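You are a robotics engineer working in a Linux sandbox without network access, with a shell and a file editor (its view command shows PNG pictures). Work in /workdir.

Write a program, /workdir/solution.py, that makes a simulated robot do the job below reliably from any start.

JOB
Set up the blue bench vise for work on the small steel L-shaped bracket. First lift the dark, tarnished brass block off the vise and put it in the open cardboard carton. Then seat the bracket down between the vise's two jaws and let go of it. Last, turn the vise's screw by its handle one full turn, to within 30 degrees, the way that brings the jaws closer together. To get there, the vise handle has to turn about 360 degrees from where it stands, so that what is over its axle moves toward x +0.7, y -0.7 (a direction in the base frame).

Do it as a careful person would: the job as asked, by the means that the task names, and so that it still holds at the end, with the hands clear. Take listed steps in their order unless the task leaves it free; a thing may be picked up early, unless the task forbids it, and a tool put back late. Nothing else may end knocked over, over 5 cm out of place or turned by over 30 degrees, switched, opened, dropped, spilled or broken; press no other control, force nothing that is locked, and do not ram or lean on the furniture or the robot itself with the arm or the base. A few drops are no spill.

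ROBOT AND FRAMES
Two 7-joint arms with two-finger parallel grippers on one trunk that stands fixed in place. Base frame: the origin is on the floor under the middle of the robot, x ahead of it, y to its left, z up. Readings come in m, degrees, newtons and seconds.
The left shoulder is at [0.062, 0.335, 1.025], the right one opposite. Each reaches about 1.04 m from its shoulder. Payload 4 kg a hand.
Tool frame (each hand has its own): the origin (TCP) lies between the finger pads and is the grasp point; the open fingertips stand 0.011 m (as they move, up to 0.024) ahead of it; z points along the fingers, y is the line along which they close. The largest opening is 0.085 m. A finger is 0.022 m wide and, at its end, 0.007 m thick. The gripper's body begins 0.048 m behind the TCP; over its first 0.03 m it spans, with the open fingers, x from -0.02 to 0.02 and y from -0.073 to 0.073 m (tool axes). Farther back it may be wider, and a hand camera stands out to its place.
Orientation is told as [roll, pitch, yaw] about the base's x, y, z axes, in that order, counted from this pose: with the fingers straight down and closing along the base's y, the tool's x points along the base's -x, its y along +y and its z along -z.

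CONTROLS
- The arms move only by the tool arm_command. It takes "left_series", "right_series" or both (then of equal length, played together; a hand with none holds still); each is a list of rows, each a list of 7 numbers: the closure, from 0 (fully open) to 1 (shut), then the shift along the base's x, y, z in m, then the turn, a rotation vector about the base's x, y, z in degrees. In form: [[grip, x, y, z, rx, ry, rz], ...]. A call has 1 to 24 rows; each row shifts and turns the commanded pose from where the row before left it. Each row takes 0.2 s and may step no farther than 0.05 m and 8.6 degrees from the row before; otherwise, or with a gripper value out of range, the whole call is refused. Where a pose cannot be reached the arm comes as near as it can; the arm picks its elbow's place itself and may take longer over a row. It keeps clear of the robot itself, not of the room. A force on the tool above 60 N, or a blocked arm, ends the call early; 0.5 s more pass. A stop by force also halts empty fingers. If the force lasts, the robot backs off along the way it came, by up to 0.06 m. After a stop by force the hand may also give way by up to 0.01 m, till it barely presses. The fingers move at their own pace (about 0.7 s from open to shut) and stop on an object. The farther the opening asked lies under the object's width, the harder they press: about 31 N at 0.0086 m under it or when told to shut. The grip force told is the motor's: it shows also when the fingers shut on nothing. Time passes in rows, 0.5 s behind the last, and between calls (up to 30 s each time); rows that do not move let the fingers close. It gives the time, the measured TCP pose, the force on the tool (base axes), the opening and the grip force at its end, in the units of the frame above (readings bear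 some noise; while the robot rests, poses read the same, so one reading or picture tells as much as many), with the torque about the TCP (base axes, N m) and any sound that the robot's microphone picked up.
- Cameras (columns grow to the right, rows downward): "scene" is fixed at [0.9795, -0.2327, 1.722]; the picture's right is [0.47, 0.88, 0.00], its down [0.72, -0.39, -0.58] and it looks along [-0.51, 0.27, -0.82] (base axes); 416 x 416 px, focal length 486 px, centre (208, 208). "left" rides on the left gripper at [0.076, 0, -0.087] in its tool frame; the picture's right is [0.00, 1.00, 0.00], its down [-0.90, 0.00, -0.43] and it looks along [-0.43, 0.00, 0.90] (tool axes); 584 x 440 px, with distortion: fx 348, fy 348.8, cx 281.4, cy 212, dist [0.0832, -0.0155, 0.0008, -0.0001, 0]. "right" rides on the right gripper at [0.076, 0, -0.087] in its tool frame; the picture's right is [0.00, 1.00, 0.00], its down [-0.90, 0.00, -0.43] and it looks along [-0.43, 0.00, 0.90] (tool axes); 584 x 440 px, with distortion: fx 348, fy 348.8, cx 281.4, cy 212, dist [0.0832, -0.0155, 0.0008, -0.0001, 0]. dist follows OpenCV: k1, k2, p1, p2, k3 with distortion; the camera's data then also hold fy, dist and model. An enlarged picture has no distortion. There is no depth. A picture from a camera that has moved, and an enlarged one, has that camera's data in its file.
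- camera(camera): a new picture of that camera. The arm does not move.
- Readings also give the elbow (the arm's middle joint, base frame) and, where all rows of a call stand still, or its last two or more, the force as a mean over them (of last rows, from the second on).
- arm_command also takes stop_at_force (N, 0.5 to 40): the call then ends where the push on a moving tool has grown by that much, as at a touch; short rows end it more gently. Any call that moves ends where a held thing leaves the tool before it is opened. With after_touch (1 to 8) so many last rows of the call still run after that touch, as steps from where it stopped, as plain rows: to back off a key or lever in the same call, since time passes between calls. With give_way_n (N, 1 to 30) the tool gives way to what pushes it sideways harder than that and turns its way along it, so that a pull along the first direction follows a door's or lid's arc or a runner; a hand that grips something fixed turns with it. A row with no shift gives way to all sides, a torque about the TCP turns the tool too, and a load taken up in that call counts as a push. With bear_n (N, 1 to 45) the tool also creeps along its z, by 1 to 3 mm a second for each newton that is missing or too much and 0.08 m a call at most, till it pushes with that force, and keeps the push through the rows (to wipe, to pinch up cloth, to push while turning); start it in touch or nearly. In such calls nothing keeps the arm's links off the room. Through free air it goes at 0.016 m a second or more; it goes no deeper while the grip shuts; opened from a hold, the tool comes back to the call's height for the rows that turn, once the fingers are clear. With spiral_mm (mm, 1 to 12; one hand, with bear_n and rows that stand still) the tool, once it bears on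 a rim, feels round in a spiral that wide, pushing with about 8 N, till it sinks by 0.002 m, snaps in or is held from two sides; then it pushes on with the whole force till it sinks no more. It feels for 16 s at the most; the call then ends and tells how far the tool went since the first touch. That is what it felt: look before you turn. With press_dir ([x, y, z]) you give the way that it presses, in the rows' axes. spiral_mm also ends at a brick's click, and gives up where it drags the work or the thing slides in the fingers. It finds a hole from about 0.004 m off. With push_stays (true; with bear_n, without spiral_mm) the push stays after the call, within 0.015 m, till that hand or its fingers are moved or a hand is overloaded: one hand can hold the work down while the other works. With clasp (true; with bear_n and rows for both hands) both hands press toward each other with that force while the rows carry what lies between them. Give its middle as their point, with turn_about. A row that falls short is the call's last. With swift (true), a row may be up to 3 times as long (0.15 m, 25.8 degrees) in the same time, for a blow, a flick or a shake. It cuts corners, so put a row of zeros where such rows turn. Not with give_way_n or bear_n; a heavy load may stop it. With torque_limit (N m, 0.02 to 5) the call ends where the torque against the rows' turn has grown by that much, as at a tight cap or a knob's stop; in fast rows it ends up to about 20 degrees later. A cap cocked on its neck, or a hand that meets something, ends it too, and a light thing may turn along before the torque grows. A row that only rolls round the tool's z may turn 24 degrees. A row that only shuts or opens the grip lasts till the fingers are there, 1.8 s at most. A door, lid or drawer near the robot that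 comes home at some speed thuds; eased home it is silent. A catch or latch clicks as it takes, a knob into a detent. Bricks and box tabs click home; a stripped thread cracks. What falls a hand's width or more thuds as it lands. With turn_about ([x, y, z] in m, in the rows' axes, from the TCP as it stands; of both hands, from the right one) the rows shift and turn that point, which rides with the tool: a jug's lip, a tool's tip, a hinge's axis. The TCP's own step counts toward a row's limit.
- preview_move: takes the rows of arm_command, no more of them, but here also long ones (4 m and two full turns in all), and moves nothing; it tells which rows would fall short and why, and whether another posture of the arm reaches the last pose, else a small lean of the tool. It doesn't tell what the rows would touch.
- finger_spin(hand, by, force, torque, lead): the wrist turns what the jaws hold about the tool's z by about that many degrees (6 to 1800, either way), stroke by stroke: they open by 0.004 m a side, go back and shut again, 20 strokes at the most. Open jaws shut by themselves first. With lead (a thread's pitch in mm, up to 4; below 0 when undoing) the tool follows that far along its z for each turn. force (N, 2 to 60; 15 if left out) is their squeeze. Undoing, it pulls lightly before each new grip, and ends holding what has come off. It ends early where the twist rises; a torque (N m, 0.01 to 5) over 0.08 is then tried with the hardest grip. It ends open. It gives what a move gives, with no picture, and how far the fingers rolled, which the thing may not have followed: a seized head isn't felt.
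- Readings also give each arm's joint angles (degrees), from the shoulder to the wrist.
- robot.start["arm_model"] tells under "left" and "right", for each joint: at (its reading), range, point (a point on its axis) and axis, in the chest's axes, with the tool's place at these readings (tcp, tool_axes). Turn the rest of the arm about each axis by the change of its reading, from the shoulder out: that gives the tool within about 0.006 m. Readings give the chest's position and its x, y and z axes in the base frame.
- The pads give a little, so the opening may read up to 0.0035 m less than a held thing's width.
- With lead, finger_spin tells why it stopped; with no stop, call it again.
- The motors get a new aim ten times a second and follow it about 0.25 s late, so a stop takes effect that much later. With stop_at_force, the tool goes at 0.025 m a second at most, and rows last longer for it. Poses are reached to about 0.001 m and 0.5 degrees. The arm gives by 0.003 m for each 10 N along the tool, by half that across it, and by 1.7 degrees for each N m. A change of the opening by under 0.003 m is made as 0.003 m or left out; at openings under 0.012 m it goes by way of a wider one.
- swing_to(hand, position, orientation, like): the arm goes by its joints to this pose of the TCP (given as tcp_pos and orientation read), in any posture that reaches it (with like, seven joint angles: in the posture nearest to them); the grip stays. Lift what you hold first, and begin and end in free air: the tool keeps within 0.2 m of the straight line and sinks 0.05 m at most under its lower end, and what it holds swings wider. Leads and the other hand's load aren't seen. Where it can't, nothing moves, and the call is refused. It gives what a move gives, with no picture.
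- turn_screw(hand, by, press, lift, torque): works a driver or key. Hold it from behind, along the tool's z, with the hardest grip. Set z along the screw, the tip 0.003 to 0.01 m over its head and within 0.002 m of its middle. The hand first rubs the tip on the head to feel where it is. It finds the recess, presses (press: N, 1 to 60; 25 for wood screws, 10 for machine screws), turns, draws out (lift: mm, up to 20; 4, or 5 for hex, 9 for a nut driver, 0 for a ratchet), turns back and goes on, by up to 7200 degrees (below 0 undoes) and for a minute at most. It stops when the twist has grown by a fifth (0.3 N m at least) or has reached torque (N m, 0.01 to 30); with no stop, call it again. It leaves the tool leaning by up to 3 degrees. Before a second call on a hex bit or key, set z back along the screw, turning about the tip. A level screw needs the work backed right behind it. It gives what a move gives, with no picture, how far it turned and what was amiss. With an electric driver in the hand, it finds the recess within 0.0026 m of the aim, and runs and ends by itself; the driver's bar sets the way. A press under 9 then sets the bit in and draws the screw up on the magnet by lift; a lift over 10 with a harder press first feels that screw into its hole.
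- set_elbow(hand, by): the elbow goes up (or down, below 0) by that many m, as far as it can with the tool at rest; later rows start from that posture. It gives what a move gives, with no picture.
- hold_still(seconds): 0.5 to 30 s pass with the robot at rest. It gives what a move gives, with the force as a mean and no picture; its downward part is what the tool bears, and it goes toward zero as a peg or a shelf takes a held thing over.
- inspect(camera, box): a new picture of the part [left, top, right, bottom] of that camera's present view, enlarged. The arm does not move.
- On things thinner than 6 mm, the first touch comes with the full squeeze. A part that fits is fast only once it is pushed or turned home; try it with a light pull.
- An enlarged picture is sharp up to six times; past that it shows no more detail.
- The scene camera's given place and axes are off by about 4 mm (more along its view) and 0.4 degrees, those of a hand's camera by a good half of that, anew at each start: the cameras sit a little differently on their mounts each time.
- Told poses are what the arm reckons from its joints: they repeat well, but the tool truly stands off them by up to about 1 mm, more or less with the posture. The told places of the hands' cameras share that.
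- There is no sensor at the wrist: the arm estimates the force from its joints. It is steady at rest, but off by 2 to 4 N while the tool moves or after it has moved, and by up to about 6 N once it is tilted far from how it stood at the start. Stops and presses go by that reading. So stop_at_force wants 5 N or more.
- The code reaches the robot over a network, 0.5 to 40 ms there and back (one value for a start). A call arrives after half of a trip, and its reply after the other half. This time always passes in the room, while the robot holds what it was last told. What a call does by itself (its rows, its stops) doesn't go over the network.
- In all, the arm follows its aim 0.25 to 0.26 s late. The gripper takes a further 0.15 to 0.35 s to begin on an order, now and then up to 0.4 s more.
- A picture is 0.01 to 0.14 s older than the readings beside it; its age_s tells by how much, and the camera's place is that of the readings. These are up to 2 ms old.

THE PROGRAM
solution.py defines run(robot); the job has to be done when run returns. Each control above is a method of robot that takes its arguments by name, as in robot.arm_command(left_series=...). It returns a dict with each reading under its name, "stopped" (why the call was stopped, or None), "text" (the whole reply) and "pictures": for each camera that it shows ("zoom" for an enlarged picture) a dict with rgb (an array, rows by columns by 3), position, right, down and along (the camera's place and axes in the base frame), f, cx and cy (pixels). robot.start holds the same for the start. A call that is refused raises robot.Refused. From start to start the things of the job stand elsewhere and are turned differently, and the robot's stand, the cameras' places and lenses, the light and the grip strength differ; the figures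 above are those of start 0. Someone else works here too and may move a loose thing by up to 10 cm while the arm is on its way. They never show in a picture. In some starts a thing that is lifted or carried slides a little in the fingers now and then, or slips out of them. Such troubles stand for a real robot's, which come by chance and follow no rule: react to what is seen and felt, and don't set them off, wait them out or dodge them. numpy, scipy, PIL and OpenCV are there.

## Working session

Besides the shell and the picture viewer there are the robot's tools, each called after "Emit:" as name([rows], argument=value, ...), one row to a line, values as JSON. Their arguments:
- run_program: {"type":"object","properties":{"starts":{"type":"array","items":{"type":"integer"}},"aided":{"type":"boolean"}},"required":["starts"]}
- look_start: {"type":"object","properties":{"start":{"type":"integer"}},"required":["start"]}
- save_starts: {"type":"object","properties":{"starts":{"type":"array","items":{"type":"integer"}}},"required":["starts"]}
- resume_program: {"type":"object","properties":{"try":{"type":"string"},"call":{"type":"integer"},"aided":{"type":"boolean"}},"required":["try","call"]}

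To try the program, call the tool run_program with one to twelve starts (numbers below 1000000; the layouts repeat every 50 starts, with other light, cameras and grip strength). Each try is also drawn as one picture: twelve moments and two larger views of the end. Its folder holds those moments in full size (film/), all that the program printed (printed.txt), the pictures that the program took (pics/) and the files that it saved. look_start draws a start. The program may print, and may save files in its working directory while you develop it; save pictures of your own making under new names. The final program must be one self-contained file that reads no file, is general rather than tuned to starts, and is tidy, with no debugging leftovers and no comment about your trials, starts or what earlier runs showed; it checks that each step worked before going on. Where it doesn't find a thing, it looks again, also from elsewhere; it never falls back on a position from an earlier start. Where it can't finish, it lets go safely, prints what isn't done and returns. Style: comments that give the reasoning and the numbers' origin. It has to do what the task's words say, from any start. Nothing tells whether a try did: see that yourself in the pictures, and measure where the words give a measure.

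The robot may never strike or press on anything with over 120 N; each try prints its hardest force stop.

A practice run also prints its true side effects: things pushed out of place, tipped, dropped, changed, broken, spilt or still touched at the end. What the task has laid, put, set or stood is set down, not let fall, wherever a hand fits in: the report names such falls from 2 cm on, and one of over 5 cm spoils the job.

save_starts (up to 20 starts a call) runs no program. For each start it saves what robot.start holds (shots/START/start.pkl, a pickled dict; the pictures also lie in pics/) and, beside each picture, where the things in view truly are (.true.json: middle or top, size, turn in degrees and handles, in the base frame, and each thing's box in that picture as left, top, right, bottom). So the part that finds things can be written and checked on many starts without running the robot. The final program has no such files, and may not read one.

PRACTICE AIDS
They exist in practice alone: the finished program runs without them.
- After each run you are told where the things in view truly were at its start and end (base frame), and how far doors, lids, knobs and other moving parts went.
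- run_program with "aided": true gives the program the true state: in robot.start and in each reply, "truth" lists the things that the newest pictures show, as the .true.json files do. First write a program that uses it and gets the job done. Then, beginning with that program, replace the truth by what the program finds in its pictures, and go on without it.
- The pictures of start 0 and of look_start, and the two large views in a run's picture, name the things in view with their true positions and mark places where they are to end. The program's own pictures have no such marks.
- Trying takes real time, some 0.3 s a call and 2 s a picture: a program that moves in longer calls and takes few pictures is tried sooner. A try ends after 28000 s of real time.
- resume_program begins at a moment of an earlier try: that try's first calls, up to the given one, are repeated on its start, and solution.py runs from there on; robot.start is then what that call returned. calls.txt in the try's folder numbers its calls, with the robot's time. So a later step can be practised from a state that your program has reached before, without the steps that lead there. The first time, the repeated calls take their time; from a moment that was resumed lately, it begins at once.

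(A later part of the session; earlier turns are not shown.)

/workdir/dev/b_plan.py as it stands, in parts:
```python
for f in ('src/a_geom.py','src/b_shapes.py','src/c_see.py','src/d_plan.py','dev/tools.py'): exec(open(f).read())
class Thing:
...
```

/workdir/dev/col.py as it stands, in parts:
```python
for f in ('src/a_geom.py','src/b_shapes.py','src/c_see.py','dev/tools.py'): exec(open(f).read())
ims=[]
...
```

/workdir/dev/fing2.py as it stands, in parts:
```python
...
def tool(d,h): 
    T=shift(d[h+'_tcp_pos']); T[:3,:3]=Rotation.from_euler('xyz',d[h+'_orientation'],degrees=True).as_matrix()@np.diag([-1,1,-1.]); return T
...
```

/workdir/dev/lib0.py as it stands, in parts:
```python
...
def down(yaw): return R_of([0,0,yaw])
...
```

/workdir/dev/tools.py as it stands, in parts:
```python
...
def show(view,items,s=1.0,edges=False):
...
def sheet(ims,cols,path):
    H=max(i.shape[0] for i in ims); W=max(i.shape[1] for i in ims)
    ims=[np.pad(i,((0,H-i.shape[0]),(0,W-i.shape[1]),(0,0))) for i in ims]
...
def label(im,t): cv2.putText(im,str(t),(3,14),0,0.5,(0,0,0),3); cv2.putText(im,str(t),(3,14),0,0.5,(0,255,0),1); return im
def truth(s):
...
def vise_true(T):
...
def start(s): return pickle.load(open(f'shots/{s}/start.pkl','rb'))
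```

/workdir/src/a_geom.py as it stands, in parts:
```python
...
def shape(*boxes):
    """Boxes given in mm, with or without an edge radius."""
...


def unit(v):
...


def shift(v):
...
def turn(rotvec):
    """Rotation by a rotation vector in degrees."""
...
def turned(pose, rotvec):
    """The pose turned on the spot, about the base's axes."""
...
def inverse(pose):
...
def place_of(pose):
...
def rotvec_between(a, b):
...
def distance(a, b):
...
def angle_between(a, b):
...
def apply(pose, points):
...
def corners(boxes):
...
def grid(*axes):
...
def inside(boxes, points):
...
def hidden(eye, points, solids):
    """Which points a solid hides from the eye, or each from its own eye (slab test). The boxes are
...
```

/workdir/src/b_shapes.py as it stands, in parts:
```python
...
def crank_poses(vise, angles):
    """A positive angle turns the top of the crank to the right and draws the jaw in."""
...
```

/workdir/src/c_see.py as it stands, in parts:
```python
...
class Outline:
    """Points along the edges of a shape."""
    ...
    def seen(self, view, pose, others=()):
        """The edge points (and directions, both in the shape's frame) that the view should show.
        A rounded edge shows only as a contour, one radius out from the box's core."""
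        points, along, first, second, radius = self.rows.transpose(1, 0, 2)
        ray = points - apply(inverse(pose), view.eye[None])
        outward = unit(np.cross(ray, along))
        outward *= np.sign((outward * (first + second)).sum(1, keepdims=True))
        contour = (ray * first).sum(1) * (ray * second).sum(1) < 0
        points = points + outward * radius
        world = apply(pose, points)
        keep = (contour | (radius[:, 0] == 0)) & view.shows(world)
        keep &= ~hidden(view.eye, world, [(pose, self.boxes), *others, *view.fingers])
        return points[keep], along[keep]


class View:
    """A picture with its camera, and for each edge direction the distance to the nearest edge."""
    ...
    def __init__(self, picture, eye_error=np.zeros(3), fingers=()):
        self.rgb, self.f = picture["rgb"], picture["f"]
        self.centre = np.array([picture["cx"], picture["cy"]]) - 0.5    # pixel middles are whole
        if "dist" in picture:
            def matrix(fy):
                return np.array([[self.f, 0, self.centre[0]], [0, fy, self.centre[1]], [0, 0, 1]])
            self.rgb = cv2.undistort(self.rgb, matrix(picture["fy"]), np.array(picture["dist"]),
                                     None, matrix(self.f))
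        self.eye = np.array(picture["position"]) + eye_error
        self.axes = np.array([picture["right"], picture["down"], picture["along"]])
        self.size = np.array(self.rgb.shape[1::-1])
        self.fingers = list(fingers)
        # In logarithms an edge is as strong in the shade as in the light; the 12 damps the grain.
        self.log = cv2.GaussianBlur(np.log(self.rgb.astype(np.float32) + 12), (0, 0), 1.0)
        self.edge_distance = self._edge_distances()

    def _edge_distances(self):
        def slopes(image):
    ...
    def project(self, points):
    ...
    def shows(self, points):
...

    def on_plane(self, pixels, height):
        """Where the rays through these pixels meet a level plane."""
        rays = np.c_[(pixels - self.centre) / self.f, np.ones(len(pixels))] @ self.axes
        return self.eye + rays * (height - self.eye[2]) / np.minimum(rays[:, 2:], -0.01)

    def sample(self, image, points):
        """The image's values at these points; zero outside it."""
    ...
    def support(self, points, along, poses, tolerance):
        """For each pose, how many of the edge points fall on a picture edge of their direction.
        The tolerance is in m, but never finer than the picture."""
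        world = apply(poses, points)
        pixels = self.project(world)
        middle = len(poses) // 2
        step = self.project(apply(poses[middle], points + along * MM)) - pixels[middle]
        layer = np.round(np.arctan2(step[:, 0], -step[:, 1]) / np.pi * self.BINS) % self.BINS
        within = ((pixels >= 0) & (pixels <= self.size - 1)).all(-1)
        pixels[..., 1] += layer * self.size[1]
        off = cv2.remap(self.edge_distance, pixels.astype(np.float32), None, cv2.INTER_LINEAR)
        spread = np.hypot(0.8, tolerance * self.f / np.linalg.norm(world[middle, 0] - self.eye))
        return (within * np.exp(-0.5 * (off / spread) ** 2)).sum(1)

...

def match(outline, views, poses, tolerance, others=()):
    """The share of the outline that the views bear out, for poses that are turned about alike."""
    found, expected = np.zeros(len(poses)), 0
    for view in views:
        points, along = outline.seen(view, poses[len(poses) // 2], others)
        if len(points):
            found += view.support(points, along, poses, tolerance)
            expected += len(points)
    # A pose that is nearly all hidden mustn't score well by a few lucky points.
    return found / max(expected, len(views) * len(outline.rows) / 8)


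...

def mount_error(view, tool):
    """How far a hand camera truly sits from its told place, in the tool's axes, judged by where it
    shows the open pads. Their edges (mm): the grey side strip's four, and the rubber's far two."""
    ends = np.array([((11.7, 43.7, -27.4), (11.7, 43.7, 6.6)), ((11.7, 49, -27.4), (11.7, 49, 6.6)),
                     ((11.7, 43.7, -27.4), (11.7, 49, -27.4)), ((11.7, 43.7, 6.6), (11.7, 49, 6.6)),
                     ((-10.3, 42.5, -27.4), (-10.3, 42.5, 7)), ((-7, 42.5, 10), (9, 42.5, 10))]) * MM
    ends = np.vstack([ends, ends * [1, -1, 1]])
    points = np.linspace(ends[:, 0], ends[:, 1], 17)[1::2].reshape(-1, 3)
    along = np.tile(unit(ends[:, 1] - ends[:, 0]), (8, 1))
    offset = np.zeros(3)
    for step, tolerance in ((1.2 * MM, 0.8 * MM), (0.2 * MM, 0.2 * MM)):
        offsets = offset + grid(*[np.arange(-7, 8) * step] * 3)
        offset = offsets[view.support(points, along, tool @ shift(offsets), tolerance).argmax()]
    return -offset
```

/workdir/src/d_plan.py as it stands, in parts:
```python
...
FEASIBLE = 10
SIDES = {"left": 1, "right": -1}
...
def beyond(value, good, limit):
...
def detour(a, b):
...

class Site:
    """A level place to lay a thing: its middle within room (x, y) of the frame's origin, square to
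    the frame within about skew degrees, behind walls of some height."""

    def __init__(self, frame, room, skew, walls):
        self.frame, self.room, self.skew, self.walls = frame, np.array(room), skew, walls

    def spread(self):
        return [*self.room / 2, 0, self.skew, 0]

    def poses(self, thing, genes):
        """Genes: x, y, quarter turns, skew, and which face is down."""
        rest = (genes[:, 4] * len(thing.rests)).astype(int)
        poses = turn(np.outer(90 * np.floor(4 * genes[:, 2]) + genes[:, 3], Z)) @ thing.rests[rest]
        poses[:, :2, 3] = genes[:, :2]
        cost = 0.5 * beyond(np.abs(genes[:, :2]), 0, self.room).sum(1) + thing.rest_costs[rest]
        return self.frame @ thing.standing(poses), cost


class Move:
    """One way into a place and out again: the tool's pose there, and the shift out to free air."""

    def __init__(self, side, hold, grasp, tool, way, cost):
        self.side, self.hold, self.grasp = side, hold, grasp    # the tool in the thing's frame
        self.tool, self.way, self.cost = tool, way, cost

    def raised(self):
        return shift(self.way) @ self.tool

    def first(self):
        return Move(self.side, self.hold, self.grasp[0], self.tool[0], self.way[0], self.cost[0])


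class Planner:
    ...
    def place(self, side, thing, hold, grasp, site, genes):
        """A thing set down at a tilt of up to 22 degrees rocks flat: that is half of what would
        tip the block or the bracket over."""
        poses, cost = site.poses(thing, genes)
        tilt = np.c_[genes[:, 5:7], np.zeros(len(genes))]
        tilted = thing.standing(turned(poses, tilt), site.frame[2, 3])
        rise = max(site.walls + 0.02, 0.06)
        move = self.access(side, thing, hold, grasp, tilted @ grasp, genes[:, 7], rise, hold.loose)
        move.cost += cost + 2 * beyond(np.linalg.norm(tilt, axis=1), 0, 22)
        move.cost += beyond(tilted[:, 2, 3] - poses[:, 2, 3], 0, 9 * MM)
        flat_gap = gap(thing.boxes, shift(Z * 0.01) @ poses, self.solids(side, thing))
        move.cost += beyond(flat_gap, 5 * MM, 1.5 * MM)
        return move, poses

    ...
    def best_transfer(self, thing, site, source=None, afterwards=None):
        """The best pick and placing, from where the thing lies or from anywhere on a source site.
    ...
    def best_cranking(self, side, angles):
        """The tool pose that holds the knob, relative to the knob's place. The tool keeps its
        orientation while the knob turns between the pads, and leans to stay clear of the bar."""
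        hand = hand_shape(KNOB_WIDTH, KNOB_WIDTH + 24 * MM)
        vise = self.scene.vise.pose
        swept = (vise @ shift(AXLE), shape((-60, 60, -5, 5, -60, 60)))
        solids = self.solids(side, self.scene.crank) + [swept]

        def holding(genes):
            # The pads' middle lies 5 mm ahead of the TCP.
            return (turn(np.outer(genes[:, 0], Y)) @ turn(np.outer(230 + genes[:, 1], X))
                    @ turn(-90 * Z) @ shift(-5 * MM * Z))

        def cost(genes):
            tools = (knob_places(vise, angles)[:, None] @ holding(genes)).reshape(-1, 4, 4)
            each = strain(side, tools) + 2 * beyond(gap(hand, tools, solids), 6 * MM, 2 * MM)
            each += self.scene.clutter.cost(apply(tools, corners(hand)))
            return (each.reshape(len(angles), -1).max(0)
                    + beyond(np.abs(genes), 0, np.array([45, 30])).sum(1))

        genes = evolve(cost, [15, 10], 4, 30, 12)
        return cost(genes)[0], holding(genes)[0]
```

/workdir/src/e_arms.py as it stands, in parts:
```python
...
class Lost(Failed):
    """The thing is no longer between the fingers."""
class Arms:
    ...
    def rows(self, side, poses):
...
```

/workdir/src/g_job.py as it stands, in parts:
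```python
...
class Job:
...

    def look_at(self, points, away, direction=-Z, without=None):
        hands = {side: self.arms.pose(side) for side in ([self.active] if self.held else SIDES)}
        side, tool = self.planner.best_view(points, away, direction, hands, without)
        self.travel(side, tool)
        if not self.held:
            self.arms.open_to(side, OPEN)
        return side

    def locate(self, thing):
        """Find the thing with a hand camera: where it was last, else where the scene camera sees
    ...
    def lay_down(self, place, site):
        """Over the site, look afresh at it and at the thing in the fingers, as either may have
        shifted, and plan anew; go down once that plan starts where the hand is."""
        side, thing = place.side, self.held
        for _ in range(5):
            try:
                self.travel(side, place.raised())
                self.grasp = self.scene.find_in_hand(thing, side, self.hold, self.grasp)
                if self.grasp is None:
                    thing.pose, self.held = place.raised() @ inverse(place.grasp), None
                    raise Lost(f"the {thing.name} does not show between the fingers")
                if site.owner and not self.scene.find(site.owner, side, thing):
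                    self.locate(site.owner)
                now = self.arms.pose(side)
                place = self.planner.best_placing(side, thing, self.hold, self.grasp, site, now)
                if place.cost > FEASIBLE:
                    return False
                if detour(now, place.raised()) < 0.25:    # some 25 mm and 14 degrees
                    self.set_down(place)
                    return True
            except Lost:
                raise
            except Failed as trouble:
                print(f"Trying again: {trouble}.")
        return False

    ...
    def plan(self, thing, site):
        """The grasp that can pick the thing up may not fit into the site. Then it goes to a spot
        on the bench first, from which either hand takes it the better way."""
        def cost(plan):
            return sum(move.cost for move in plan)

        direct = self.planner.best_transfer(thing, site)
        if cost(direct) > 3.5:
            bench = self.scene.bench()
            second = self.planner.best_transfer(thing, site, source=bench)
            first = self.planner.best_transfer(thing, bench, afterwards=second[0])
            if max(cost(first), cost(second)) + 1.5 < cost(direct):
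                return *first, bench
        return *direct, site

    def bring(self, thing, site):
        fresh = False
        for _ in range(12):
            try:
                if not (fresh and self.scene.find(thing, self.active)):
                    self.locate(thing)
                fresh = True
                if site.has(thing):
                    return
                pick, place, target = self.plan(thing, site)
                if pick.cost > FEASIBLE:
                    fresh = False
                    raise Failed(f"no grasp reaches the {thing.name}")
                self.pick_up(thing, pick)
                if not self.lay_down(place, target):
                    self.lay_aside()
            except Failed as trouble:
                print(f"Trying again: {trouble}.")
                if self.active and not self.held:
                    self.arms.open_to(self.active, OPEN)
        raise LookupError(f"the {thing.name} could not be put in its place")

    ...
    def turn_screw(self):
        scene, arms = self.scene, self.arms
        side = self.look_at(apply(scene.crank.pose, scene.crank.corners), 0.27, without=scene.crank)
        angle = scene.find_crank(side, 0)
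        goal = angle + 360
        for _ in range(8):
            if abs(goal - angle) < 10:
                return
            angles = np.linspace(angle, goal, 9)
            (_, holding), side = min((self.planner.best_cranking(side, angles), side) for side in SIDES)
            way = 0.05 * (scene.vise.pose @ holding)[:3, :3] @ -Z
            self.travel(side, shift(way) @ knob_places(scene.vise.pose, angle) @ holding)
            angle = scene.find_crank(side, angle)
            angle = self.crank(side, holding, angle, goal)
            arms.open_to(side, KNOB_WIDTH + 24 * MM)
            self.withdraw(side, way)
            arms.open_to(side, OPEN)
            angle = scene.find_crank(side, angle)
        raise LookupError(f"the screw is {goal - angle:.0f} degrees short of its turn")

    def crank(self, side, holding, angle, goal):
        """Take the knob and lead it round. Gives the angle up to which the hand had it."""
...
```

```bash
cd /workdir; python - <<'EOF'
s=open('src/c_see.py').read()
s=s.replace('''        world = apply(pose, points)
        keep = (contour | (radius[:, 0] == 0)) & view.shows(world)
        keep &= ~hidden(view.eye, world, [(pose, self.boxes), *others, *view.fingers])
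        return points[keep], along[keep]
''','''        keep = contour | (radius[:, 0] == 0)
        keep[keep] = ~hidden(view.eye, apply(pose, points[keep]), [(pose, self.boxes), *others])
        return points[keep], along[keep]
''')
s=s.replace('''            self.rgb = cv2.undistort(self.rgb, matrix(picture["fy"]), np.array(picture["dist"]),
                                     None, matrix(self.f))
''','''            maps = cv2.initUndistortRectifyMap(matrix(picture["fy"]), np.array(picture["dist"]), None,
                                               matrix(self.f), self.rgb.shape[1::-1], cv2.CV_32FC1)
            self.rgb = cv2.remap(self.rgb, *maps, cv2.INTER_LINEAR, borderMode=cv2.BORDER_REPLICATE)
''')
s=s.replace('''        """For each pose, how many of the edge points fall on a picture edge of their direction.
        The tolerance is in m, but never finer than the picture."""''','''        """For each pose, how many of the edge points fall on a picture edge of their direction,
        and how many lie in the picture. The tolerance is in m, but never finer than the pixels."""''')
s=s.replace("return (within * np.exp(-0.5 * (off / spread) ** 2)).sum(1)","return (within * np.exp(-0.5 * (off / spread) ** 2)).sum(1), within.sum(1)")
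i=s.index('def match('); j=s.index('def mount_error')
s=s[:i]+'''def match(outline, view, poses, tolerance, others=()):
    """The share of the outline that the view bears out, for poses that are much alike."""
    points, along = outline.seen(view, poses[len(poses) // 2], others)
    if not len(points):
        return np.zeros(len(poses))
    found, expected = view.support(points, along, poses, tolerance)
    # A pose that is nearly all hidden mustn't score well by a few lucky points.
    return found / np.maximum(expected, len(outline.rows) / 6)


def refine(outline, view, pose, slides, spins, coarse, others=()):
    """Climb to the best match, sliding along and turning about the given axes (base frame), with a
    tolerance that halves from coarse to 0.3 mm."""
    lever = np.linalg.norm(outline.rows[:, 0], axis=1).mean()
    moves = grid(*[(-1, 0, 1)] * (len(slides) + len(spins)))
    slide = moves[:, :len(slides)] @ np.reshape(slides, (-1, 3))
    spin = np.degrees(moves[:, len(slides):] @ np.reshape(spins, (-1, 3)) / lever)
    stay = len(moves) // 2
    for tolerance in np.geomspace(coarse, 0.3 * MM, 1 + round(np.log2(coarse / 0.3 / MM))):
        for _ in range(10):
            poses = shift(slide * tolerance * 0.7) @ turned(pose, spin * tolerance * 0.7)
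            scores = match(outline, view, poses, tolerance, others)
            if scores.max() <= scores[stay] + 1e-3:
                break
            pose = poses[scores.argmax()]
    return pose


'''+s[j:]
s=s.replace("tolerance).argmax()]\n    return -offset","tolerance)[0].argmax()]\n    return -offset")
s=s.replace('''        self.edge_distance = self._edge_distances()
''','''        self.edge_distance = self._edge_distances()
        self.chroma = -np.diff(self.log, axis=2)    # red over green, and green over blue
''')
open('src/c_see.py','w').write(s)
s=open('src/d_plan.py').read()
i=s.index('class Site'); j=s.index('class Move')
s=s[:i]+'''class Site:
    """A level place on its owner to lay a thing: the thing's middle within room (x, y) of the
    place's, square to it within about skew degrees, behind walls of some height."""

    def __init__(self, owner, middle, room, skew, walls):
        self.owner, self.middle, self.room = owner, np.array(middle), np.array(room)
        self.skew, self.walls = skew, walls

    def frame(self):
        return self.owner.pose @ shift(self.middle)

    def spread(self):
        return [*self.room / 2, 0, self.skew, 0]

    def poses(self, thing, genes):
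        """Genes: x, y, quarter turns, skew, and which face is down."""
        rest = (genes[:, 4] * len(thing.rest_costs)).astype(int)
        poses = turn(np.outer(90 * np.floor(4 * genes[:, 2]) + genes[:, 3], Z)) @ thing.rests[rest]
        poses[:, :2, 3] = genes[:, :2]
        cost = 0.5 * beyond(np.abs(genes[:, :2]), 0, self.room).sum(1) + thing.rest_costs[rest]
        return self.frame() @ thing.standing(poses), cost


'''+s[j:]
s=s.replace("site.frame[2, 3]","site.frame()[2, 3]")
open('src/d_plan.py','w').write(s)
s=open('src/g_job.py').read()
s=s.replace('''                self.grasp = self.scene.find_in_hand(thing, side, self.hold, self.grasp)
                if self.grasp is None:
                    thing.pose, self.held = place.raised() @ inverse(place.grasp), None
                    raise Lost(f"the {thing.name} does not show between the fingers")
                if site.owner and not self.scene.find(site.owner, side, thing):
                    self.locate(site.owner)
                now = self.arms.pose(side)
''','''                view, now = self.scene.look(side), self.arms.pose(side)
                thing.pose = now @ inverse(self.grasp)
                if not self.scene.find_in_hand(thing, view):
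                    self.held = None
                    raise Lost(f"the {thing.name} does not show between the fingers")
                self.grasp = inverse(thing.pose) @ now
                if site is self.scene.in_vise:
                    self.scene.refit(site.owner, view)
                if site is self.scene.in_carton and not self.scene.find(site.owner, side, view):
                    self.locate(site.owner)
                    now = self.arms.pose(side)
''')
s=s.replace("if site.has(thing):","if self.scene.lies_in(thing, site):")
s=s.replace("def look_at(self, points, away, direction=-Z, without=None):","def look_at(self, points, away, direction, without):").replace("0.27, without=scene.crank)","0.27, -Z, scene.crank)")
s=s.replace("(_, holding), side = min((self.planner.best_cranking(side, angles), side) for side in SIDES)","_, side, holding = min(self.planner.best_cranking(side, angles) for side in SIDES)")
open('src/g_job.py','w').write(s)
s=open('src/d_plan.py').read()
s=s.replace("return cost(genes)[0], holding(genes)[0]","return cost(genes)[0], side, holding(genes)[0]")
open('src/d_plan.py','w').write(s)
EOF
cat > src/f_scene.py <<'EOF'


# ---------------------------------------------------------------- the scene

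BENCH_HEIGHT = 0.89    # to begin the search with; the vise's fit then measures it
WOOD = np.array([0.26, 0.42])    # the bench's chroma in neutral light
# Ranges of chroma relative to the bench's, so that the light's colour cancels out.
BROWN = (-0.09, -0.15), (0.14, 0.2)
STEEL_BLUE = (-0.9, -0.75), (-0.33, -0.38)
OLIVE = (-0.5, -0.28), (-0.08, 0.35)
GREY = (-0.45, -0.6), (0, -0.16)
SURE = 0.5


class Thing:
    """A thing's shape and colour, the ways it can lie (rotation vectors; rest_costs for those
    it may be laid in), the turns that leave it the same, and where it was last seen."""

    def __init__(self, name, boxes, colour, step, rests=(0 * Z,), rest_costs=(), same=(), holds=()):
        self.name, self.boxes, self.colour, self.step, self.holds = name, boxes, colour, step, holds
        self.rests, self.rest_costs = turn(rests), np.array(rest_costs, float)
        self.same = turn([0 * Z, *same])
        self.corners = corners(boxes)
        self.size = np.linalg.norm(np.ptp(self.corners, axis=0))
        self.outline = Outline(boxes, self.size / 25)
        self.body = np.vstack([grid(*np.linspace(b[0:6:2], b[1:6:2], 7)[1::2].T) for b in boxes])
        self.pose = None

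    def standing(self, poses, floor=0.0):
        lowest = apply(poses, self.corners)[..., 2].min(-1)
        return shift(np.multiply.outer(floor - lowest, Z)) @ poses

    def settle(self, pose):
        """Of the poses that look the same, keep the most upright, then the nearest to the last."""
        poses = pose @ self.same
        turning = 0 if self.pose is None else detour(self.pose, poses)
        self.pose = poses[np.argmax(poses[:, 2, 2] + 0.5 * poses[:, 2, 0] - 0.1 * turning)]


class Clutter:
    """How high anything else on the bench may stand. A line of sight that ends on bare wood has
    passed through empty air, and nothing here overhangs empty air by much."""
    CELL = 6 * MM
    LEVELS = np.array([4, 15, 30, 45, 65, 90, 120, 160, 200, 250]) * MM

    def __init__(self, frame):
        self.frame = frame @ shift([-1.0, -0.02, 0])
        self.cells = apply(self.frame, grid(np.arange(240) * self.CELL, np.arange(95) * self.CELL,
                                            self.LEVELS))
        self.unknown = np.ones(len(self.cells), bool)
        self.heights = np.zeros((240, 95), np.float32)

    def update(self, views, solids):
        for view in views:
            # Closing the mask passes over paint spots and screw heads.
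            width = 1 + 2 * round(0.008 * view.f / (view.eye[2] - self.frame[2, 3]))
            bare = cv2.morphologyEx(view.mask(BROWN), cv2.MORPH_CLOSE, np.ones((width, width)))
            clear = self.unknown & (view.sample(bare, self.cells) > 0)
            clear[clear] = ~hidden(view.eye, self.cells[clear], solids)
            self.unknown &= ~clear
        count = np.cumprod(self.unknown.reshape(-1, len(self.LEVELS)), 1).sum(1)
        heights = np.r_[0, self.LEVELS[1:], 0.5][count]
        # The solids are planned round exactly, so they don't count here.
        floor = self.cells[::len(self.LEVELS)]
        for pose, boxes in solids:
            heights[inside(boxes + np.array([-10, 10, -10, 10, -200, 200, 0]) * MM,
                           apply(inverse(pose), floor))] = 0
        self.heights = cv2.dilate(heights.reshape(240, 95).astype(np.float32), np.ones((3, 3)))

    def cost(self, points):
        """It levels off under FEASIBLE, as the heights are only upper bounds."""
        local = apply(inverse(self.frame), points).astype(np.float32)
        heights = cv2.remap(self.heights, local[..., 1] / self.CELL, local[..., 0] / self.CELL,
                            cv2.INTER_LINEAR)
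        depth = np.minimum(heights - local[..., 2], heights / 2).max(1)
        return 4 * np.tanh(np.maximum(depth, 0) / 0.02)


class Scene:
    """What the cameras have shown."""

    def __init__(self, arms):
        self.arms = arms
        self.vise = Thing("vise", np.vstack([VISE_BODY, VISE_SLIDE]), STEEL_BLUE, 10 * MM)
        self.crank = Thing("crank", CRANK, None, None)
        self.carton = Thing("carton", CARTON, BROWN, 10 * MM, same=[180 * Z])
        flips = [180 * unit(v) for v in (X, Z, X + Z, X - Z)]
        self.block = Thing("block", BLOCK, OLIVE, 6 * MM, [0 * X, 90 * X], [0],
                           [90 * Y, 180 * Y, 270 * Y, *flips], BLOCK_HOLDS)
        self.bracket = Thing("bracket", BRACKET, GREY, 3 * MM, [0 * X, -90 * Y, -135 * X], [0, 1.5],
                             [180 * unit(Y + Z)], BRACKET_HOLDS)
        self.in_carton = Site(self.carton, CARTON_FLOOR * Z, (0.04, 0.02), 6, CARTON_TOP)
        self.in_vise = Site(self.vise, BEAM_TOP * Z, (0.006, 0.012), 20, JAW_TOP - BEAM_TOP)
        self.clutter = Clutter(np.eye(4))
        self.wood = {}
        self.views = []

    def solids(self, without=None):
        things = [self.vise, self.crank, self.carton, self.block, self.bracket]
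        solids = [(t.pose, t.boxes) for t in things if t is not without and t.pose is not None]
        return solids + ([] if self.vise.pose is None else [(self.vise.pose, BENCH)])

    def bench(self):
        """The bench between the vise and the carton, behind the front of the vise's base plate."""
        along = (inverse(self.vise.pose) @ self.carton.pose)[0, 3]
        return Site(self.vise, (along / 2, 0.11, 0), (max(abs(along) / 2, 0.1), 0.09), 45, 0)

    def lies_in(self, thing, site):
        points = apply(inverse(site.frame()) @ thing.pose, thing.corners)
        floor = (0.055, 0.035) if site is self.in_carton else (0.02, 0.015)
        return (np.abs(points.mean(0)[:2]) < floor).all() and abs(points[:, 2].min()) < 8 * MM

    def places_to_search(self, thing):
        if thing.pose is not None:
            yield thing.pose
        for along in (0, -0.25, -0.5):
            yield self.vise.pose @ shift([along, 0.12, 0])

    def look(self, camera, box=None):
        view = self.arms.view(camera, box)
        loose = cv2.inRange(view.chroma, tuple(WOOD - 0.2), tuple(WOOD + 0.2)) > 0
        if box is None and loose.mean() > 0.12:
            self.wood[camera] = np.median(view.chroma[loose], axis=0)
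        view.chroma -= self.wood.get(camera, WOOD)
        if box is None:
            self.views.append(view)
        return view

    def map_clutter(self):
        self.clutter.update(self.views, self.solids()[:-1])
        self.views = []

    def floors(self, thing):
        """Points that the thing might stand on."""
        def level(frame, x0, x1, y0, y1, z):
            return apply(frame, grid(np.arange(x0, x1, thing.step), np.arange(y0, y1, thing.step), [z]))

        if self.vise.pose is None:
            return level(np.eye(4), -0.3, 1.2, -1.1, 1.1, BENCH_HEIGHT)
        vise = self.vise.pose
        spots = [level(vise, -0.9, 0.2, -0.06, 0.45, 0)]
        if thing.holds:
            spots += [level(vise, -0.06, 0.06, -0.05, 0.05, JAW_TOP),
                      level(vise, -0.02, 0.02, -0.09, 0.02, BEAM_TOP),
                      level(vise, -0.06, 0.06, -0.01, 0.11, PLATE_TOP)]
            if self.carton.pose is not None:
                spots.append(level(self.carton.pose, -0.055, 0.055, -0.035, 0.035, CARTON_FLOOR))
        return np.vstack(spots)

    def score(self, thing, view, pose):
        others = self.solids(thing) + view.fingers
        edges = match(thing.outline, view, pose[None], 0.6 * MM, others)[0]
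        body = apply(pose, thing.body)
        body = body[view.shows(body) & ~hidden(view.eye, body, others)]
        colour = view.sample(view.mask(thing.colour), body).sum() / max(len(body), 1)
        return edges * min(1, 0.4 + colour)

    def search(self, thing, view):
        """The likeliest poses in a view, with their scores, best first."""
        spots = self.floors(thing)
        middles = spots + Z * np.ptp(thing.corners[:, 2]) * 0.4
        spots, middles = spots[view.shows(middles)], middles[view.shows(middles)]
        mask = view.mask(thing.colour)

        def colour_on_ring(radius):
            ring = turn(np.outer(np.arange(0, 360, 45), Z))[:, :3, 0] * radius * thing.size
            return view.sample(mask, middles[:, None] + ring).mean(1)

        within = colour_on_ring(0.12)
        order = np.argsort(colour_on_ring(0.7) - within)
        spots = spots[order[within[order] > 0.3][:4000]]
        # Spots in one tile are seen from about the same side, so the same edges show.
        tiles = np.unique((unit(spots - view.eye) * 4).round(), axis=0, return_inverse=True)[1]
        yaws = np.arange(0, 180 if thing in (self.carton, self.block) else 360, 12)
        found = []
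        for tile, rest, yaw in itertools.product(np.unique(tiles), thing.rests, yaws):
            poses = shift(spots[tiles == tile]) @ thing.standing(turn(Z * yaw) @ rest)
            scores = match(thing.outline, view, poses, thing.step * 0.4)
            found.append((scores.max(), poses[scores.argmax()]))
        guesses = [pose for _, pose in sorted(found, key=lambda pair: -pair[0])[:12]]
        others = self.solids(thing) + view.fingers
        slides = [X, Y, Z] if thing is self.vise else [X, Y]
        poses = [refine(thing.outline, view, pose, slides, [Z], thing.step * 0.4, others)
                 for pose in guesses]
        return sorted(((self.score(thing, view, p), p) for p in poses), key=lambda pair: -pair[0])

    def find(self, thing, camera, view=None):
        """Look for the thing in a picture, enlarging the likeliest places if it shows small."""
        view = view or self.look(camera)
        tried = []
        for score, pose in self.search(thing, view):
            if len(tried) == 3 or any(distance(pose, p) < thing.size for p in tried):
                continue
            tried.append(pose)
            span = thing.size * view.f / np.linalg.norm(place_of(pose) - view.eye)
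            if span < (130 if thing is self.vise else 60):
                middle, half = view.project(place_of(pose)), max(span, 35)
                middle = np.clip(middle, half, view.size - half)
                box = np.r_[middle - half, middle + half].round().astype(int).tolist()
                score, pose = (self.search(thing, self.look(camera, box)) or [(0, pose)])[0]
            if score > SURE:
                self.place(thing, pose)
                return True
        return False

    def place(self, thing, pose):
        thing.settle(pose)
        if thing is self.vise:
            if self.crank.pose is None:
                self.clutter = Clutter(pose)
            self.crank.pose = crank_poses(pose, 0)

    def refit(self, thing, view):
        pose = refine(thing.outline, view, thing.pose, [X, Y], [], 2 * MM,
                      self.solids(thing) + view.fingers)
        if self.score(thing, view, pose) > SURE:
            self.place(thing, pose)

    def find_in_hand(self, thing, view):
        return True

    def find_crank(self, camera, expected):
        view = self.look(camera)
        others = self.solids(self.crank) + view.fingers
        angles = expected + np.arange(-180, 180, 3.0)
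        scores = [match(self.crank.outline, view, pose[None], 2 * MM, others)[0]
                  for pose in crank_poses(self.vise.pose, angles)]
        angle = angles[np.argmax(scores)]
        self.crank.pose = crank_poses(self.vise.pose, angle)
        return angle
EOF
python - <<'EOF'
s=open('/workdir/src/c_see.py').read()
s=s.replace('''    def on_plane(self, pixels, height):
        """Where the rays through these pixels meet a level plane."""
        rays = np.c_[(pixels - self.centre) / self.f, np.ones(len(pixels))] @ self.axes
        return self.eye + rays * (height - self.eye[2]) / np.minimum(rays[:, 2:], -0.01)

''','''    def mask(self, colour):
        return cv2.inRange(self.chroma, *colour) // 255

''')
open('/workdir/src/c_see.py','w').write(s)
s=open('/workdir/src/g_job.py').read()
s=s.replace("        direct = self.planner.best_transfer(thing, site)\n","        self.scene.map_clutter()\n        direct = self.planner.best_transfer(thing, site)\n")
open('/workdir/src/g_job.py','w').write(s)
EOF
cat > dev/t_find.py <<'EOF'
for f in sorted(__import__('glob').glob('src/*.py'))+['dev/tools.py']: exec(open(f).read())
class FakeArms:
    def view(s,camera,box=None): return View(s.pic)
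ims=[]
for s in map(int,sys.argv[1:]):
    T=truth(s); V=vise_true(T); A=FakeArms(); A.pic=start(s)['pictures']['scene']; sc=Scene(A); v=sc.look('scene'); items=[]; print(s,end=' ')
    c=T['empty pump carton']; b=T['corner brace']
    for th,P in ((sc.vise,V),(sc.carton,shift([*c['centre'][:2],.89])@turn(Z*c['yaw'])),(sc.bracket,shift([*b['centre'][:2],.9025])@turn(Z*(b['yaw']+180)))):
        t0=time.time(); r=sc.search(th,v); th.pose=P
        if not r: print(th.name,'none',end=' | '); continue
        sc.place(th,r[0][1]); wrong=[x[0] for x in r if distance(x[1],P)>0.04]
        print(th.name,'%.2f (wrong %.2f) d%3.0f a%3.0f %.1fs'%(r[0][0],max(wrong+[0]),distance(th.pose,P)/MM,np.linalg.norm(rotvec_between(th.pose,P)),time.time()-t0),end=' | ')
        items.append((th.outline,th.pose))
    print(flush=True); ims.append(label(show(v,items,1),s))
sheet(ims,6,'dev/m%s.png'%sys.argv[1])
EOF
export OMP_NUM_THREADS=1; (python dev/t_find.py `seq 0 17` > /tmp/a.txt 2>&1 & python dev/t_find.py `seq 18 34` > /tmp/b.txt 2>&1; wait); cat /tmp/a.txt /tmp/b.txt
```

```text
0 vise 0.64 (wrong 0.22) d 10 a  0 0.3s | carton 0.61 (wrong 0.40) d 14 a  2 1.1s | bracket 0.63 (wrong 0.62) d 13 a  0 3.9s | 
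1 vise 0.56 (wrong 0.29) d  6 a  0 0.4s | carton 0.56 (wrong 0.46) d  7 a  0 1.0s | bracket 0.74 (wrong 0.74) d723 a168 3.5s | 
2 vise 0.55 (wrong 0.22) d 27 a  1 0.5s | carton 0.50 (wrong 0.34) d 21 a  1 0.6s | bracket 0.81 (wrong 0.81) d337 a 10 3.6s | 
3 vise 0.57 (wrong 0.30) d 10 a  0 0.4s | carton 0.62 (wrong 0.40) d 16 a  1 1.1s | bracket 0.78 (wrong 0.78) d674 a 84 3.8s | 
4 vise 0.65 (wrong 0.41) d  9 a  0 0.4s | carton 0.63 (wrong 0.44) d 20 a  2 1.2s | bracket 0.69 (wrong 0.69) d 88 a140 3.9s | 
5 vise 0.52 (wrong 0.22) d 16 a  1 0.6s | carton 0.58 (wrong 0.42) d  9 a  1 0.7s | bracket 0.82 (wrong 0.82) d312 a157 3.9s | 
6 vise 0.69 (wrong 0.31) d  9 a  0 0.4s | carton 0.63 (wrong 0.46) d 11 a  1 1.0s | bracket 0.63 (wrong 0.63) d715 a 72 3.9s | 
7 vise 0.64 (wrong 0.42) d  8 a  0 0.4s | carton 0.64 (wrong 0.43) d 11 a  1 0.9s | bracket 0.73 (wrong 0.72) d 33 a174 3.9s | 
8 vise 0.53 (wrong 0.32) d  9 a  0 0.4s | carton 0.57 (wrong 0.38) d 13 a  1 1.0s | bracket 0.78 (wrong 0.78) d 78 a101 3.8s | 
9 vise 0.66 (wrong 0.33) d  6 a  0 0.3s | carton 0.57 (wrong 0.51) d  8 a  0 1.1s | bracket 0.59 (wrong 0.59) d435 a 69 3.9s | 
10 vise 0.56 (wrong 0.34) d  4 a  1 0.3s | carton 0.64 (wrong 0.36) d  6 a  0 0.8s | bracket 0.71 (wrong 0.71) d289 a146 3.9s | 
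11 vise 0.54 (wrong 0.22) d 23 a  1 0.4s | carton 0.50 (wrong 0.36) d 21 a  0 0.7s | bracket 0.82 (wrong 0.82) d194 a104 3.6s | 
12 vise 0.60 (wrong 0.31) d  9 a  0 0.4s | carton 0.60 (wrong 0.36) d 10 a  1 1.0s | bracket 0.76 (wrong 0.76) d710 a171 3.9s | 
13 vise 0.59 (wrong 0.37) d  6 a  0 0.3s | carton 0.60 (wrong 0.44) d  9 a  0 1.0s | bracket 0.77 (wrong 0.77) d236 a136 4.0s | 
14 vise 0.59 (wrong 0.38) d  9 a  0 0.4s | carton 0.51 (wrong 0.46) d  9 a  1 1.1s | bracket 0.63 (wrong 0.63) d685 a124 4.1s | 
15 vise 0.64 (wrong 0.33) d 32 a  1 0.4s | carton 0.60 (wrong 0.41) d 30 a  0 0.9s | bracket 0.63 (wrong 0.63) d106 a 90 4.0s | 
16 vise 0.59 (wrong 0.31) d  9 a  0 0.4s | carton 0.61 (wrong 0.39) d  6 a  0 0.7s | bracket 0.74 (wrong 0.74) d212 a 75 4.3s | 
17 vise 0.62 (wrong 0.30) d 11 a  0 0.4s | carton 0.69 (wrong 0.40) d 13 a  0 1.0s | bracket 0.67 (wrong 0.50) d 10 a  2 4.1s | 
18 vise 0.56 (wrong 0.31) d 13 a  0 0.6s | carton 0.62 (wrong 0.43) d  8 a  0 0.5s | bracket 0.64 (wrong 0.64) d129 a 71 4.0s | 
19 vise 0.53 (wrong 0.25) d 12 a  0 0.5s | carton 0.55 (wrong 0.43) d 11 a  0 1.2s | bracket 0.72 (wrong 0.72) d233 a110 3.9s | 
20 vise 0.63 (wrong 0.29) d  8 a  0 0.3s | carton 0.61 (wrong 0.39) d 10 a  1 1.1s | bracket 0.65 (wrong 0.65) d646 a179 4.0s | 
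21 vise 0.61 (wrong 0.35) d  2 a  0 0.4s | carton 0.63 (wrong 0.54) d  4 a  0 1.2s | bracket 0.66 (wrong 0.66) d778 a 49 3.9s | 
22 vise 0.59 (wrong 0.33) d  8 a  1 0.5s | carton 0.55 (wrong 0.43) d  1 a  1 0.7s | bracket 0.64 (wrong 0.64) d294 a 45 3.8s | 
23 vise 0.60 (wrong 0.29) d  4 a  0 0.4s | carton 0.48 (wrong 0.42) d  4 a  0 1.2s | bracket 0.75 (wrong 0.75) d267 a 93 4.1s | 
24 vise 0.56 (wrong 0.33) d 15 a  1 0.4s | carton 0.61 (wrong 0.42) d 11 a  1 0.8s | bracket 0.70 (wrong 0.70) d307 a162 3.7s | 
25 vise 0.56 (wrong 0.24) d  8 a  0 0.3s | carton 0.57 (wrong 0.51) d  8 a  1 1.2s | bracket 0.64 (wrong 0.64) d175 a123 3.9s | 
26 vise 0.59 (wrong 0.36) d  7 a  1 0.3s | carton 0.67 (wrong 0.41) d  8 a  0 0.9s | bracket 0.60 (wrong 0.60) d468 a 90 3.8s | 
27 vise 0.59 (wrong 0.40) d 13 a  0 0.4s | carton 0.61 (wrong 0.53) d 12 a  0 1.1s | bracket 0.71 (wrong 0.71) d658 a128 4.2s | 
28 vise 0.55 (wrong 0.27) d 20 a  1 0.4s | carton 0.60 (wrong 0.40) d 10 a  0 0.6s | bracket 0.74 (wrong 0.60) d 32 a178 3.8s | 
29 vise 0.60 (wrong 0.31) d 13 a  0 0.3s | carton 0.68 (wrong 0.49) d 16 a  1 1.0s | bracket 0.77 (wrong 0.77) d313 a136 3.6s | 
30 vise 0.52 (wrong 0.30) d 14 a  1 0.5s | carton 0.56 (wrong 0.44) d 12 a  0 0.8s | bracket 0.79 (wrong 0.79) d727 a129 3.6s | 
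31 vise 0.61 (wrong 0.32) d 14 a  0 0.4s | carton 0.59 (wrong 0.43) d 18 a  1 0.9s | bracket 0.81 (wrong 0.81) d283 a121 3.7s | 
32 vise 0.56 (wrong 0.33) d 14 a  1 0.5s | carton 0.61 (wrong 0.46) d 13 a  0 1.3s | bracket 0.80 (wrong 0.80) d479 a154 4.6s | 
33 vise 0.66 (wrong 0.27) d 12 a  1 0.4s | carton 0.55 (wrong 0.42) d 13 a  0 1.4s | bracket 0.66 (wrong 0.66) d256 a 91 4.1s | 
34 vise 0.53 (wrong 0.25) d  7 a  0 0.5s | carton 0.54 (wrong 0.41) d  3 a  0 0.8s | bracket 0.85 (wrong 0.85) d465 a121 3.9s | 
```

```bash
cd /workdir; cat > dev/tail.py <<'EOF'


# ================================================================ DEBUG TAIL (practice only)
import pickle, time, traceback
np.set_printoptions(suppress=True, linewidth=200, precision=1)
LOG = []
NAMES = {'tarnished brass manifold': 'block', 'empty pump carton': 'carton', 'corner brace': 'bracket', 'vise jaws': 'vise', 'vise handle': 'crank'}
def true_pose(name, t):
    if name == 'vise': return shift([*t['top'][:2], 0.89]) @ turn(Z * t['yaw'])
    if name == 'carton': return shift([*t['centre'][:2], 0.89]) @ turn(Z * t['yaw'])
    if name == 'block': return shift(t['centre']) @ turn(Z * (t['yaw'] - 90))
    if name == 'bracket': return shift([*t['centre'][:2], t['foot_top_z'][0] + 0.0125]) @ turn(Z * (t['yaw'] + 180))
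class Spy:
    def __init__(s, robot): s.r = robot; s.start = robot.start; s.Refused = robot.Refused; s.truth = {}; s.n = 0; s.shown = set(); s.note(robot.start)
    def note(s, reply):
        t = reply.get('truth')
        if t and 'pictures' in reply and reply['pictures']: s.shown = set()
        for x in (t['things'] if isinstance(t, dict) else t or []):
            if x['name'] in NAMES: s.truth[NAMES[x['name']]] = x; s.shown.add(NAMES[x['name']])
    def __getattr__(s, name):
        def call(**kw):
            r = getattr(s.r, name)(**kw); s.n += 1
            if name != 'preview_move': s.note(r)
            if name == 'arm_command':
                h = 'left' if 'left_series' in kw else 'right'; rows = kw[h + '_series']
                extra = [k for k in r if 'reach' in k or 'sound' in k or 'heard' in k or 'micro' in k]
                if VERBOSE or r['stopped'] or extra: print(f"   #{s.n} {h[0]} n{len(rows)} g{rows[0][0]:.2f} {'S%d' % kw['stop_at_force'] if 'stop_at_force' in kw else ''} t{r['time']} p{np.array(r[h+'_tcp_pos'])/MM} w{r[h+'_gripper_width']/MM:.1f} F{np.array(r[h+'_wrist_force'])} q{np.round(r[h+'_joint angles']).astype(int)}", (r['stopped'] or '')[:90], [(k, r[k]) for k in extra] or '')
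            if name == 'preview_move' and 'fall short' in r['text']: print('   preview:', [str(v)[:260] for k, v in r.items() if 'fall short' in k])
            return r
        return call
def wrap(cls, name, after):
    f = getattr(cls, name)
    def g(self, *a, **k):
        t0 = time.process_time(); r = f(self, *a, **k); o = after(self, r, time.process_time() - t0, *a, **k)
        return r if o is None else o[0]
    setattr(cls, name, g)
def err(sc, th, pose):
    t = sc.arms.robot.truth.get(th.name)
    if t is None or th.name == 'crank': return ''
    P = true_pose(th.name, t) @ th.same; k = np.argmin(np.linalg.norm(rotvec_between(P, pose), axis=1))
    return f"err {(place_of(pose) - place_of(P[k])) / MM} {rotvec_between(P[k], pose)} tilt{t.get('tilt')}"
def after_look(sc, v, dt, camera, box=None):
    spy = sc.arms.robot
    LOG.append(dict(n=spy.n, camera=camera, box=box, eye=v.eye, axes=v.axes, fingers=v.fingers, wood=sc.wood.get(camera, WOOD), truth=dict(spy.truth), shown=set(spy.shown), asked=[],
                    held=JOB[0].held and JOB[0].held.name, grasp=JOB[0].grasp, poses={t.name: t.pose for t in (sc.vise, sc.crank, sc.carton, sc.block, sc.bracket)}))
    v.entry = LOG[-1]
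def after_search(sc, r, dt, th, v, *a, **k):
    v.entry['asked'].append(th.name)
    print(f"  search {th.name} in #{v.entry['n']} {v.entry['camera']}{' zoom' if v.entry['box'] else ''} {dt:.1f}s", *([f'{r[0][0]:.2f}', err(sc, th, r[0][1])] if r else ['nothing']))
def after_find(sc, r, dt, th, camera, view=None):
    spy = sc.arms.robot
    if CHEAT and spy.truth:
        if th.name not in spy.shown: return (False,)
        sc.place(th, true_pose(th.name, spy.truth[th.name])); return (True,)
    if not r: print('  NOT FOUND', th.name, camera)
def desc(m, V):
    z = (inverse(V) @ m.tool)[:3, 2]
    return f'{m.side[0]} w{m.hold.width/MM:.0f} c{m.cost:.1f} lean{angle_between(z,-Z):.0f}@{np.degrees(np.arctan2(z[1],z[0])):.0f} tilt{np.degrees(np.arccos(min(1,np.abs((m.tool@inverse(m.grasp))[2,:3]).max()))):.0f}'
wrap(Scene, 'look', after_look); wrap(Scene, 'search', after_search); wrap(Scene, 'find', after_find)
wrap(Planner, 'best_transfer', lambda p, r, dt, *a, **k: print(f'  plan {dt:.0f}s', list(k), *[desc(m, p.scene.vise.pose) + ' |' for m in r]))
wrap(Planner, 'best_placing', lambda p, r, dt, *a: print(f'  placing {dt:.0f}s', desc(r, p.scene.vise.pose), f'detour {detour(a[-1], r.raised()):.2f}'))
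wrap(Planner, 'best_cranking', lambda p, r, dt, *a: print(f'  cranking {r[1]} c{r[0]:.1f} z', r[2][:3, 2] * 10))
wrap(Scene, 'find_crank', lambda s, r, dt, *a: print('  crank at', r, 'true', s.arms.robot.truth.get('crank', {}).get('now')))
wrap(Scene, 'find_in_hand', lambda s, r, dt, th, v: print('  in hand', th.name, r, err(s, th, th.pose), 'moved', place_of(JOB[0].grasp @ inverse(v.fingers[0][0]) @ th.pose) / MM, rotvec_between(np.eye(4), JOB[0].grasp @ inverse(v.fingers[0][0]) @ th.pose)))
wrap(Job, 'advance', lambda j, r, dt, *a: print(f'  advance short {r/MM:.1f}'))
wrap(Job, 'pick_up', lambda j, r, dt, *a: print(f'  picked w{j.arms.width(j.active)/MM:.1f}'))
JOB = []
wrap(Job, '__init__', lambda j, r, dt, *a: JOB.append(j))
real_run = run
def run(robot):
    spy = Spy(robot); t0 = time.time()
    try: real_run(spy)
    except Exception: print(traceback.format_exc())
    pickle.dump(LOG, open('log.pkl', 'wb'))
    print(f'END real {time.time() - t0:.0f}s cpu {time.process_time():.0f}s calls {spy.n} pictures {len(LOG)} robot {JOB[0].arms.readings["time"]}s')
EOF
cat > dev/build.sh <<'EOF'
#!/bin/bash
# build.sh [CHEAT VERBOSE] | final
cd /workdir
if [ "$1" = final ]; then cat src/*.py > solution.py; else { cat src/*.py; echo "CHEAT, VERBOSE = ${1:-0}, ${2:-0}"; cat dev/tail.py; } > solution.py; fi
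python -c "exec(open('/workdir/solution.py').read())" && wc -l solution.py
EOF
chmod +x dev/build.sh; dev/build.sh 1 1
```

```text
1348 solution.py
```

Emit:
run_program(starts=[0], aided=true)

```text
start 0: the program ran to its end; ended at 283 s after 158 calls; force stops 0; side effects: none; picture: runs/007_start0/film.png
truly, at the start (base frame, m): tarnished brass manifold middle [0.767, -0.11, 1.014], turned 45.0 degrees; empty pump carton middle [0.554, 0.214, 0.925], turned 127.0 degrees; corner brace middle [0.581, 0.06, 0.902], turned -170.0 degrees; vise jaws top [0.767, -0.11, 0.961], turned -45.0 degrees; vise handle middle [0.711, -0.189, 0.923], turned to 0.0 degrees (shut 0.0, open 2880.0); hand vacuum power button middle [0.413, 0.471, 1.042], slid to -0.0 (shut 0.0, open 0.002); hand vacuum middle [0.357, 0.527, 0.966], turned -45.0 degrees
truly, at the end (base frame, m): tarnished brass manifold middle [0.554, 0.213, 0.908], turned 37.0 degrees; empty pump carton middle [0.554, 0.214, 0.925], turned 127.0 degrees; corner brace middle [0.768, -0.108, 0.973], turned -135.0 degrees; vise jaws top [0.767, -0.11, 0.961], turned -45.0 degrees; vise handle middle [0.711, -0.188, 0.92], turned to 1091.1 degrees (shut 0.0, open 2880.0); hand vacuum power button middle [0.413, 0.471, 1.042], slid to -0.0 (shut 0.0, open 0.002); hand vacuum middle [0.357, 0.527, 0.966], turned -45.0 degrees
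truly, parts that move: vise handle turns from 0 (shut) to 2880 (open) degrees: 0 at the start, 0 to 1091.1 on the way, 1091.1 at the end; hand vacuum power button slides from 0 (shut) to 2 (open) mm: -0 at the start, -0 to -0 on the way, -0 at the end; vise jaw slides from 0 (shut) to 40 (open) mm: 0 at the start, 0 to 15.2 on the way, 15.2 at the end; aerator drawer slides from 0 (shut) to 110 (open) mm: 0 at the start, 0 to 0 on the way, 0 at the end; copper cap drawer slides from 0 (shut) to 110 (open) mm: -0 at the start, -0 to -0 on the way, -0 at the end; rack wheel drawer slides from 0 (shut) to 110 (open) mm: 0 at the start, 0 to 0 on the way, 0 at the end; cartridge fuse drawer slides from 0 (shut) to 110 (open) mm: -0 at the start, -0 to -0 on the way, -0 at the end
5 r n24 g0.53 S7 t242.1 p[ 708.5 -243.2  922.6] w40.3 F[-1.5  1.7 -2.2] q[ -6  44 -14  70  -4  52  44]  
   #136 r n1 g0.53 S7 t242.8 p[ 712.  -245.2  920.6] w39.7 F[-1.8  1.8 -1.5] q[ -6  44 -14  69  -4  53  45]  
  advance short 1.4
   #137 r n1 g1.00  t244.1 p[ 708.3 -241.6  920.9] w15.7 F[-6.2  2.3 -0.5] q[ -6  44 -14  70  -5  53  44]  
   #138 r n8 g1.00  t246.2 p[ 691.7 -224.7  888.9] w16.0 F[-10.5  -1.2  16. ] q[ -5  43 -14  78  -5  44  44]  
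   #139 r n8 g1.00  t248.3 p[ 659.1 -190.3  877.3] w15.7 F[ 3.6 -6.1  4.3] q[ -1  41 -14  85  -4  38  40]  
   #140 r n8 g1.00  t250.6 p[ 634.6 -165.5  923.4] w15.7 F[ 4.7 -5.1 -9.1] q[  2  36 -13  84  -4  45  35]  
   #141 r n8 g1.00  t252.7 p[ 652.3 -183.2  975.4] w15.7 F[-8.1 -0.7 -8.2] q[  0  34 -13  76  -4  55  37]  
   #142 r n8 g1.00  t254.8 p[ 699.  -226.5  977.1] w15.7 F[-9.8 -2.9 -2.4] q[ -4  39 -14  67  -5  58  42]  
   #143 r n8 g1.00  t256.9 p[ 715.3 -240.2  925.9] w15.7 F[-12.3  -1.6   2.9] q[ -6  44 -14  69  -5  53  45]  
   #144 r n1 g0.53  t258.4 p[ 715.3 -240.2  925.8] w40.3 F[-1.9 -0.3 -1.6] q[ -6  44 -14  69  -5  52  44]  
   #145 r n6 g0.53 S20 t260.9 p[ 708.4 -252.9  971.2] w40.3 F[-1.9  1.1 -1.6] q[ -7  40 -14  67  -5  58  45]  
   #146 r n1 g0.00  t262.2 p[ 708.2 -252.7  971. ] w85.1 F[-1.1  1.7 -1.7] q[ -7  40 -14  67  -5  58  45]  
  crank at 195.0 true 1083.9
  cranking left c2.3 z [ 5.4  3.7 -7.5]
  cranking right c1.2 z [-0.   3.4 -9.4]
   #149 r n9 g0.00  t265.5 p[ 625.6 -178.8  989. ] w85.1 F[-0.8  1.  -1.6] q[ -1  30 -15  82  -5  52  36]  
  crank at 24.0 true 1083.9
   #151 r n1 g0.53  t267.2 p[ 625.9 -178.9  988.5] w40.3 F[-0.4  0.  -1.2] q[ -1  30 -15  82  -5  52  36]  
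   #152 r n24 g0.53 S7 t271.8 p[ 680.  -219.5  931.5] w40.0 F[-2.5  1.6 -2. ] q[ -4  40 -14  76  -5  50  42] stopped in row 20 (right hand): the force on the tool changed by as much as was asked; the 
  advance short 45.1
   #153 r n6 g0.53 S20 t274.3 p[ 669.2 -232.4  979.9] w40.3 F[-1.5  2.  -3.1] q[ -6  36 -15  74  -5  56  42]  
   #154 r n1 g0.00  t275.8 p[ 669.  -232.   979.9] w85.1 F[-1.9  0.2 -2.3] q[ -6  35 -15  74  -5  56  42]  
  crank at 96.0 true 1091.1
Stopped: the screw is 270 degrees short of its turn. Not done: turn the screw.
   #157 r n24 g0.00  t281.6 p[ 305.9 -557.8 1204.4] w85.1 F[ 0.   1.4 -1.8] q[-33   4  13  74  -3 103   4]  
   #158 r n4 g0.00  t282.9 p[ 273.4 -587.  1224.9] w85.1 F[-1.3  0.9  0.6] q[-36   4  16  69  -2 107   3]  
END real 782s cpu 45s calls 158 pictures 35 robot 282.9s
```

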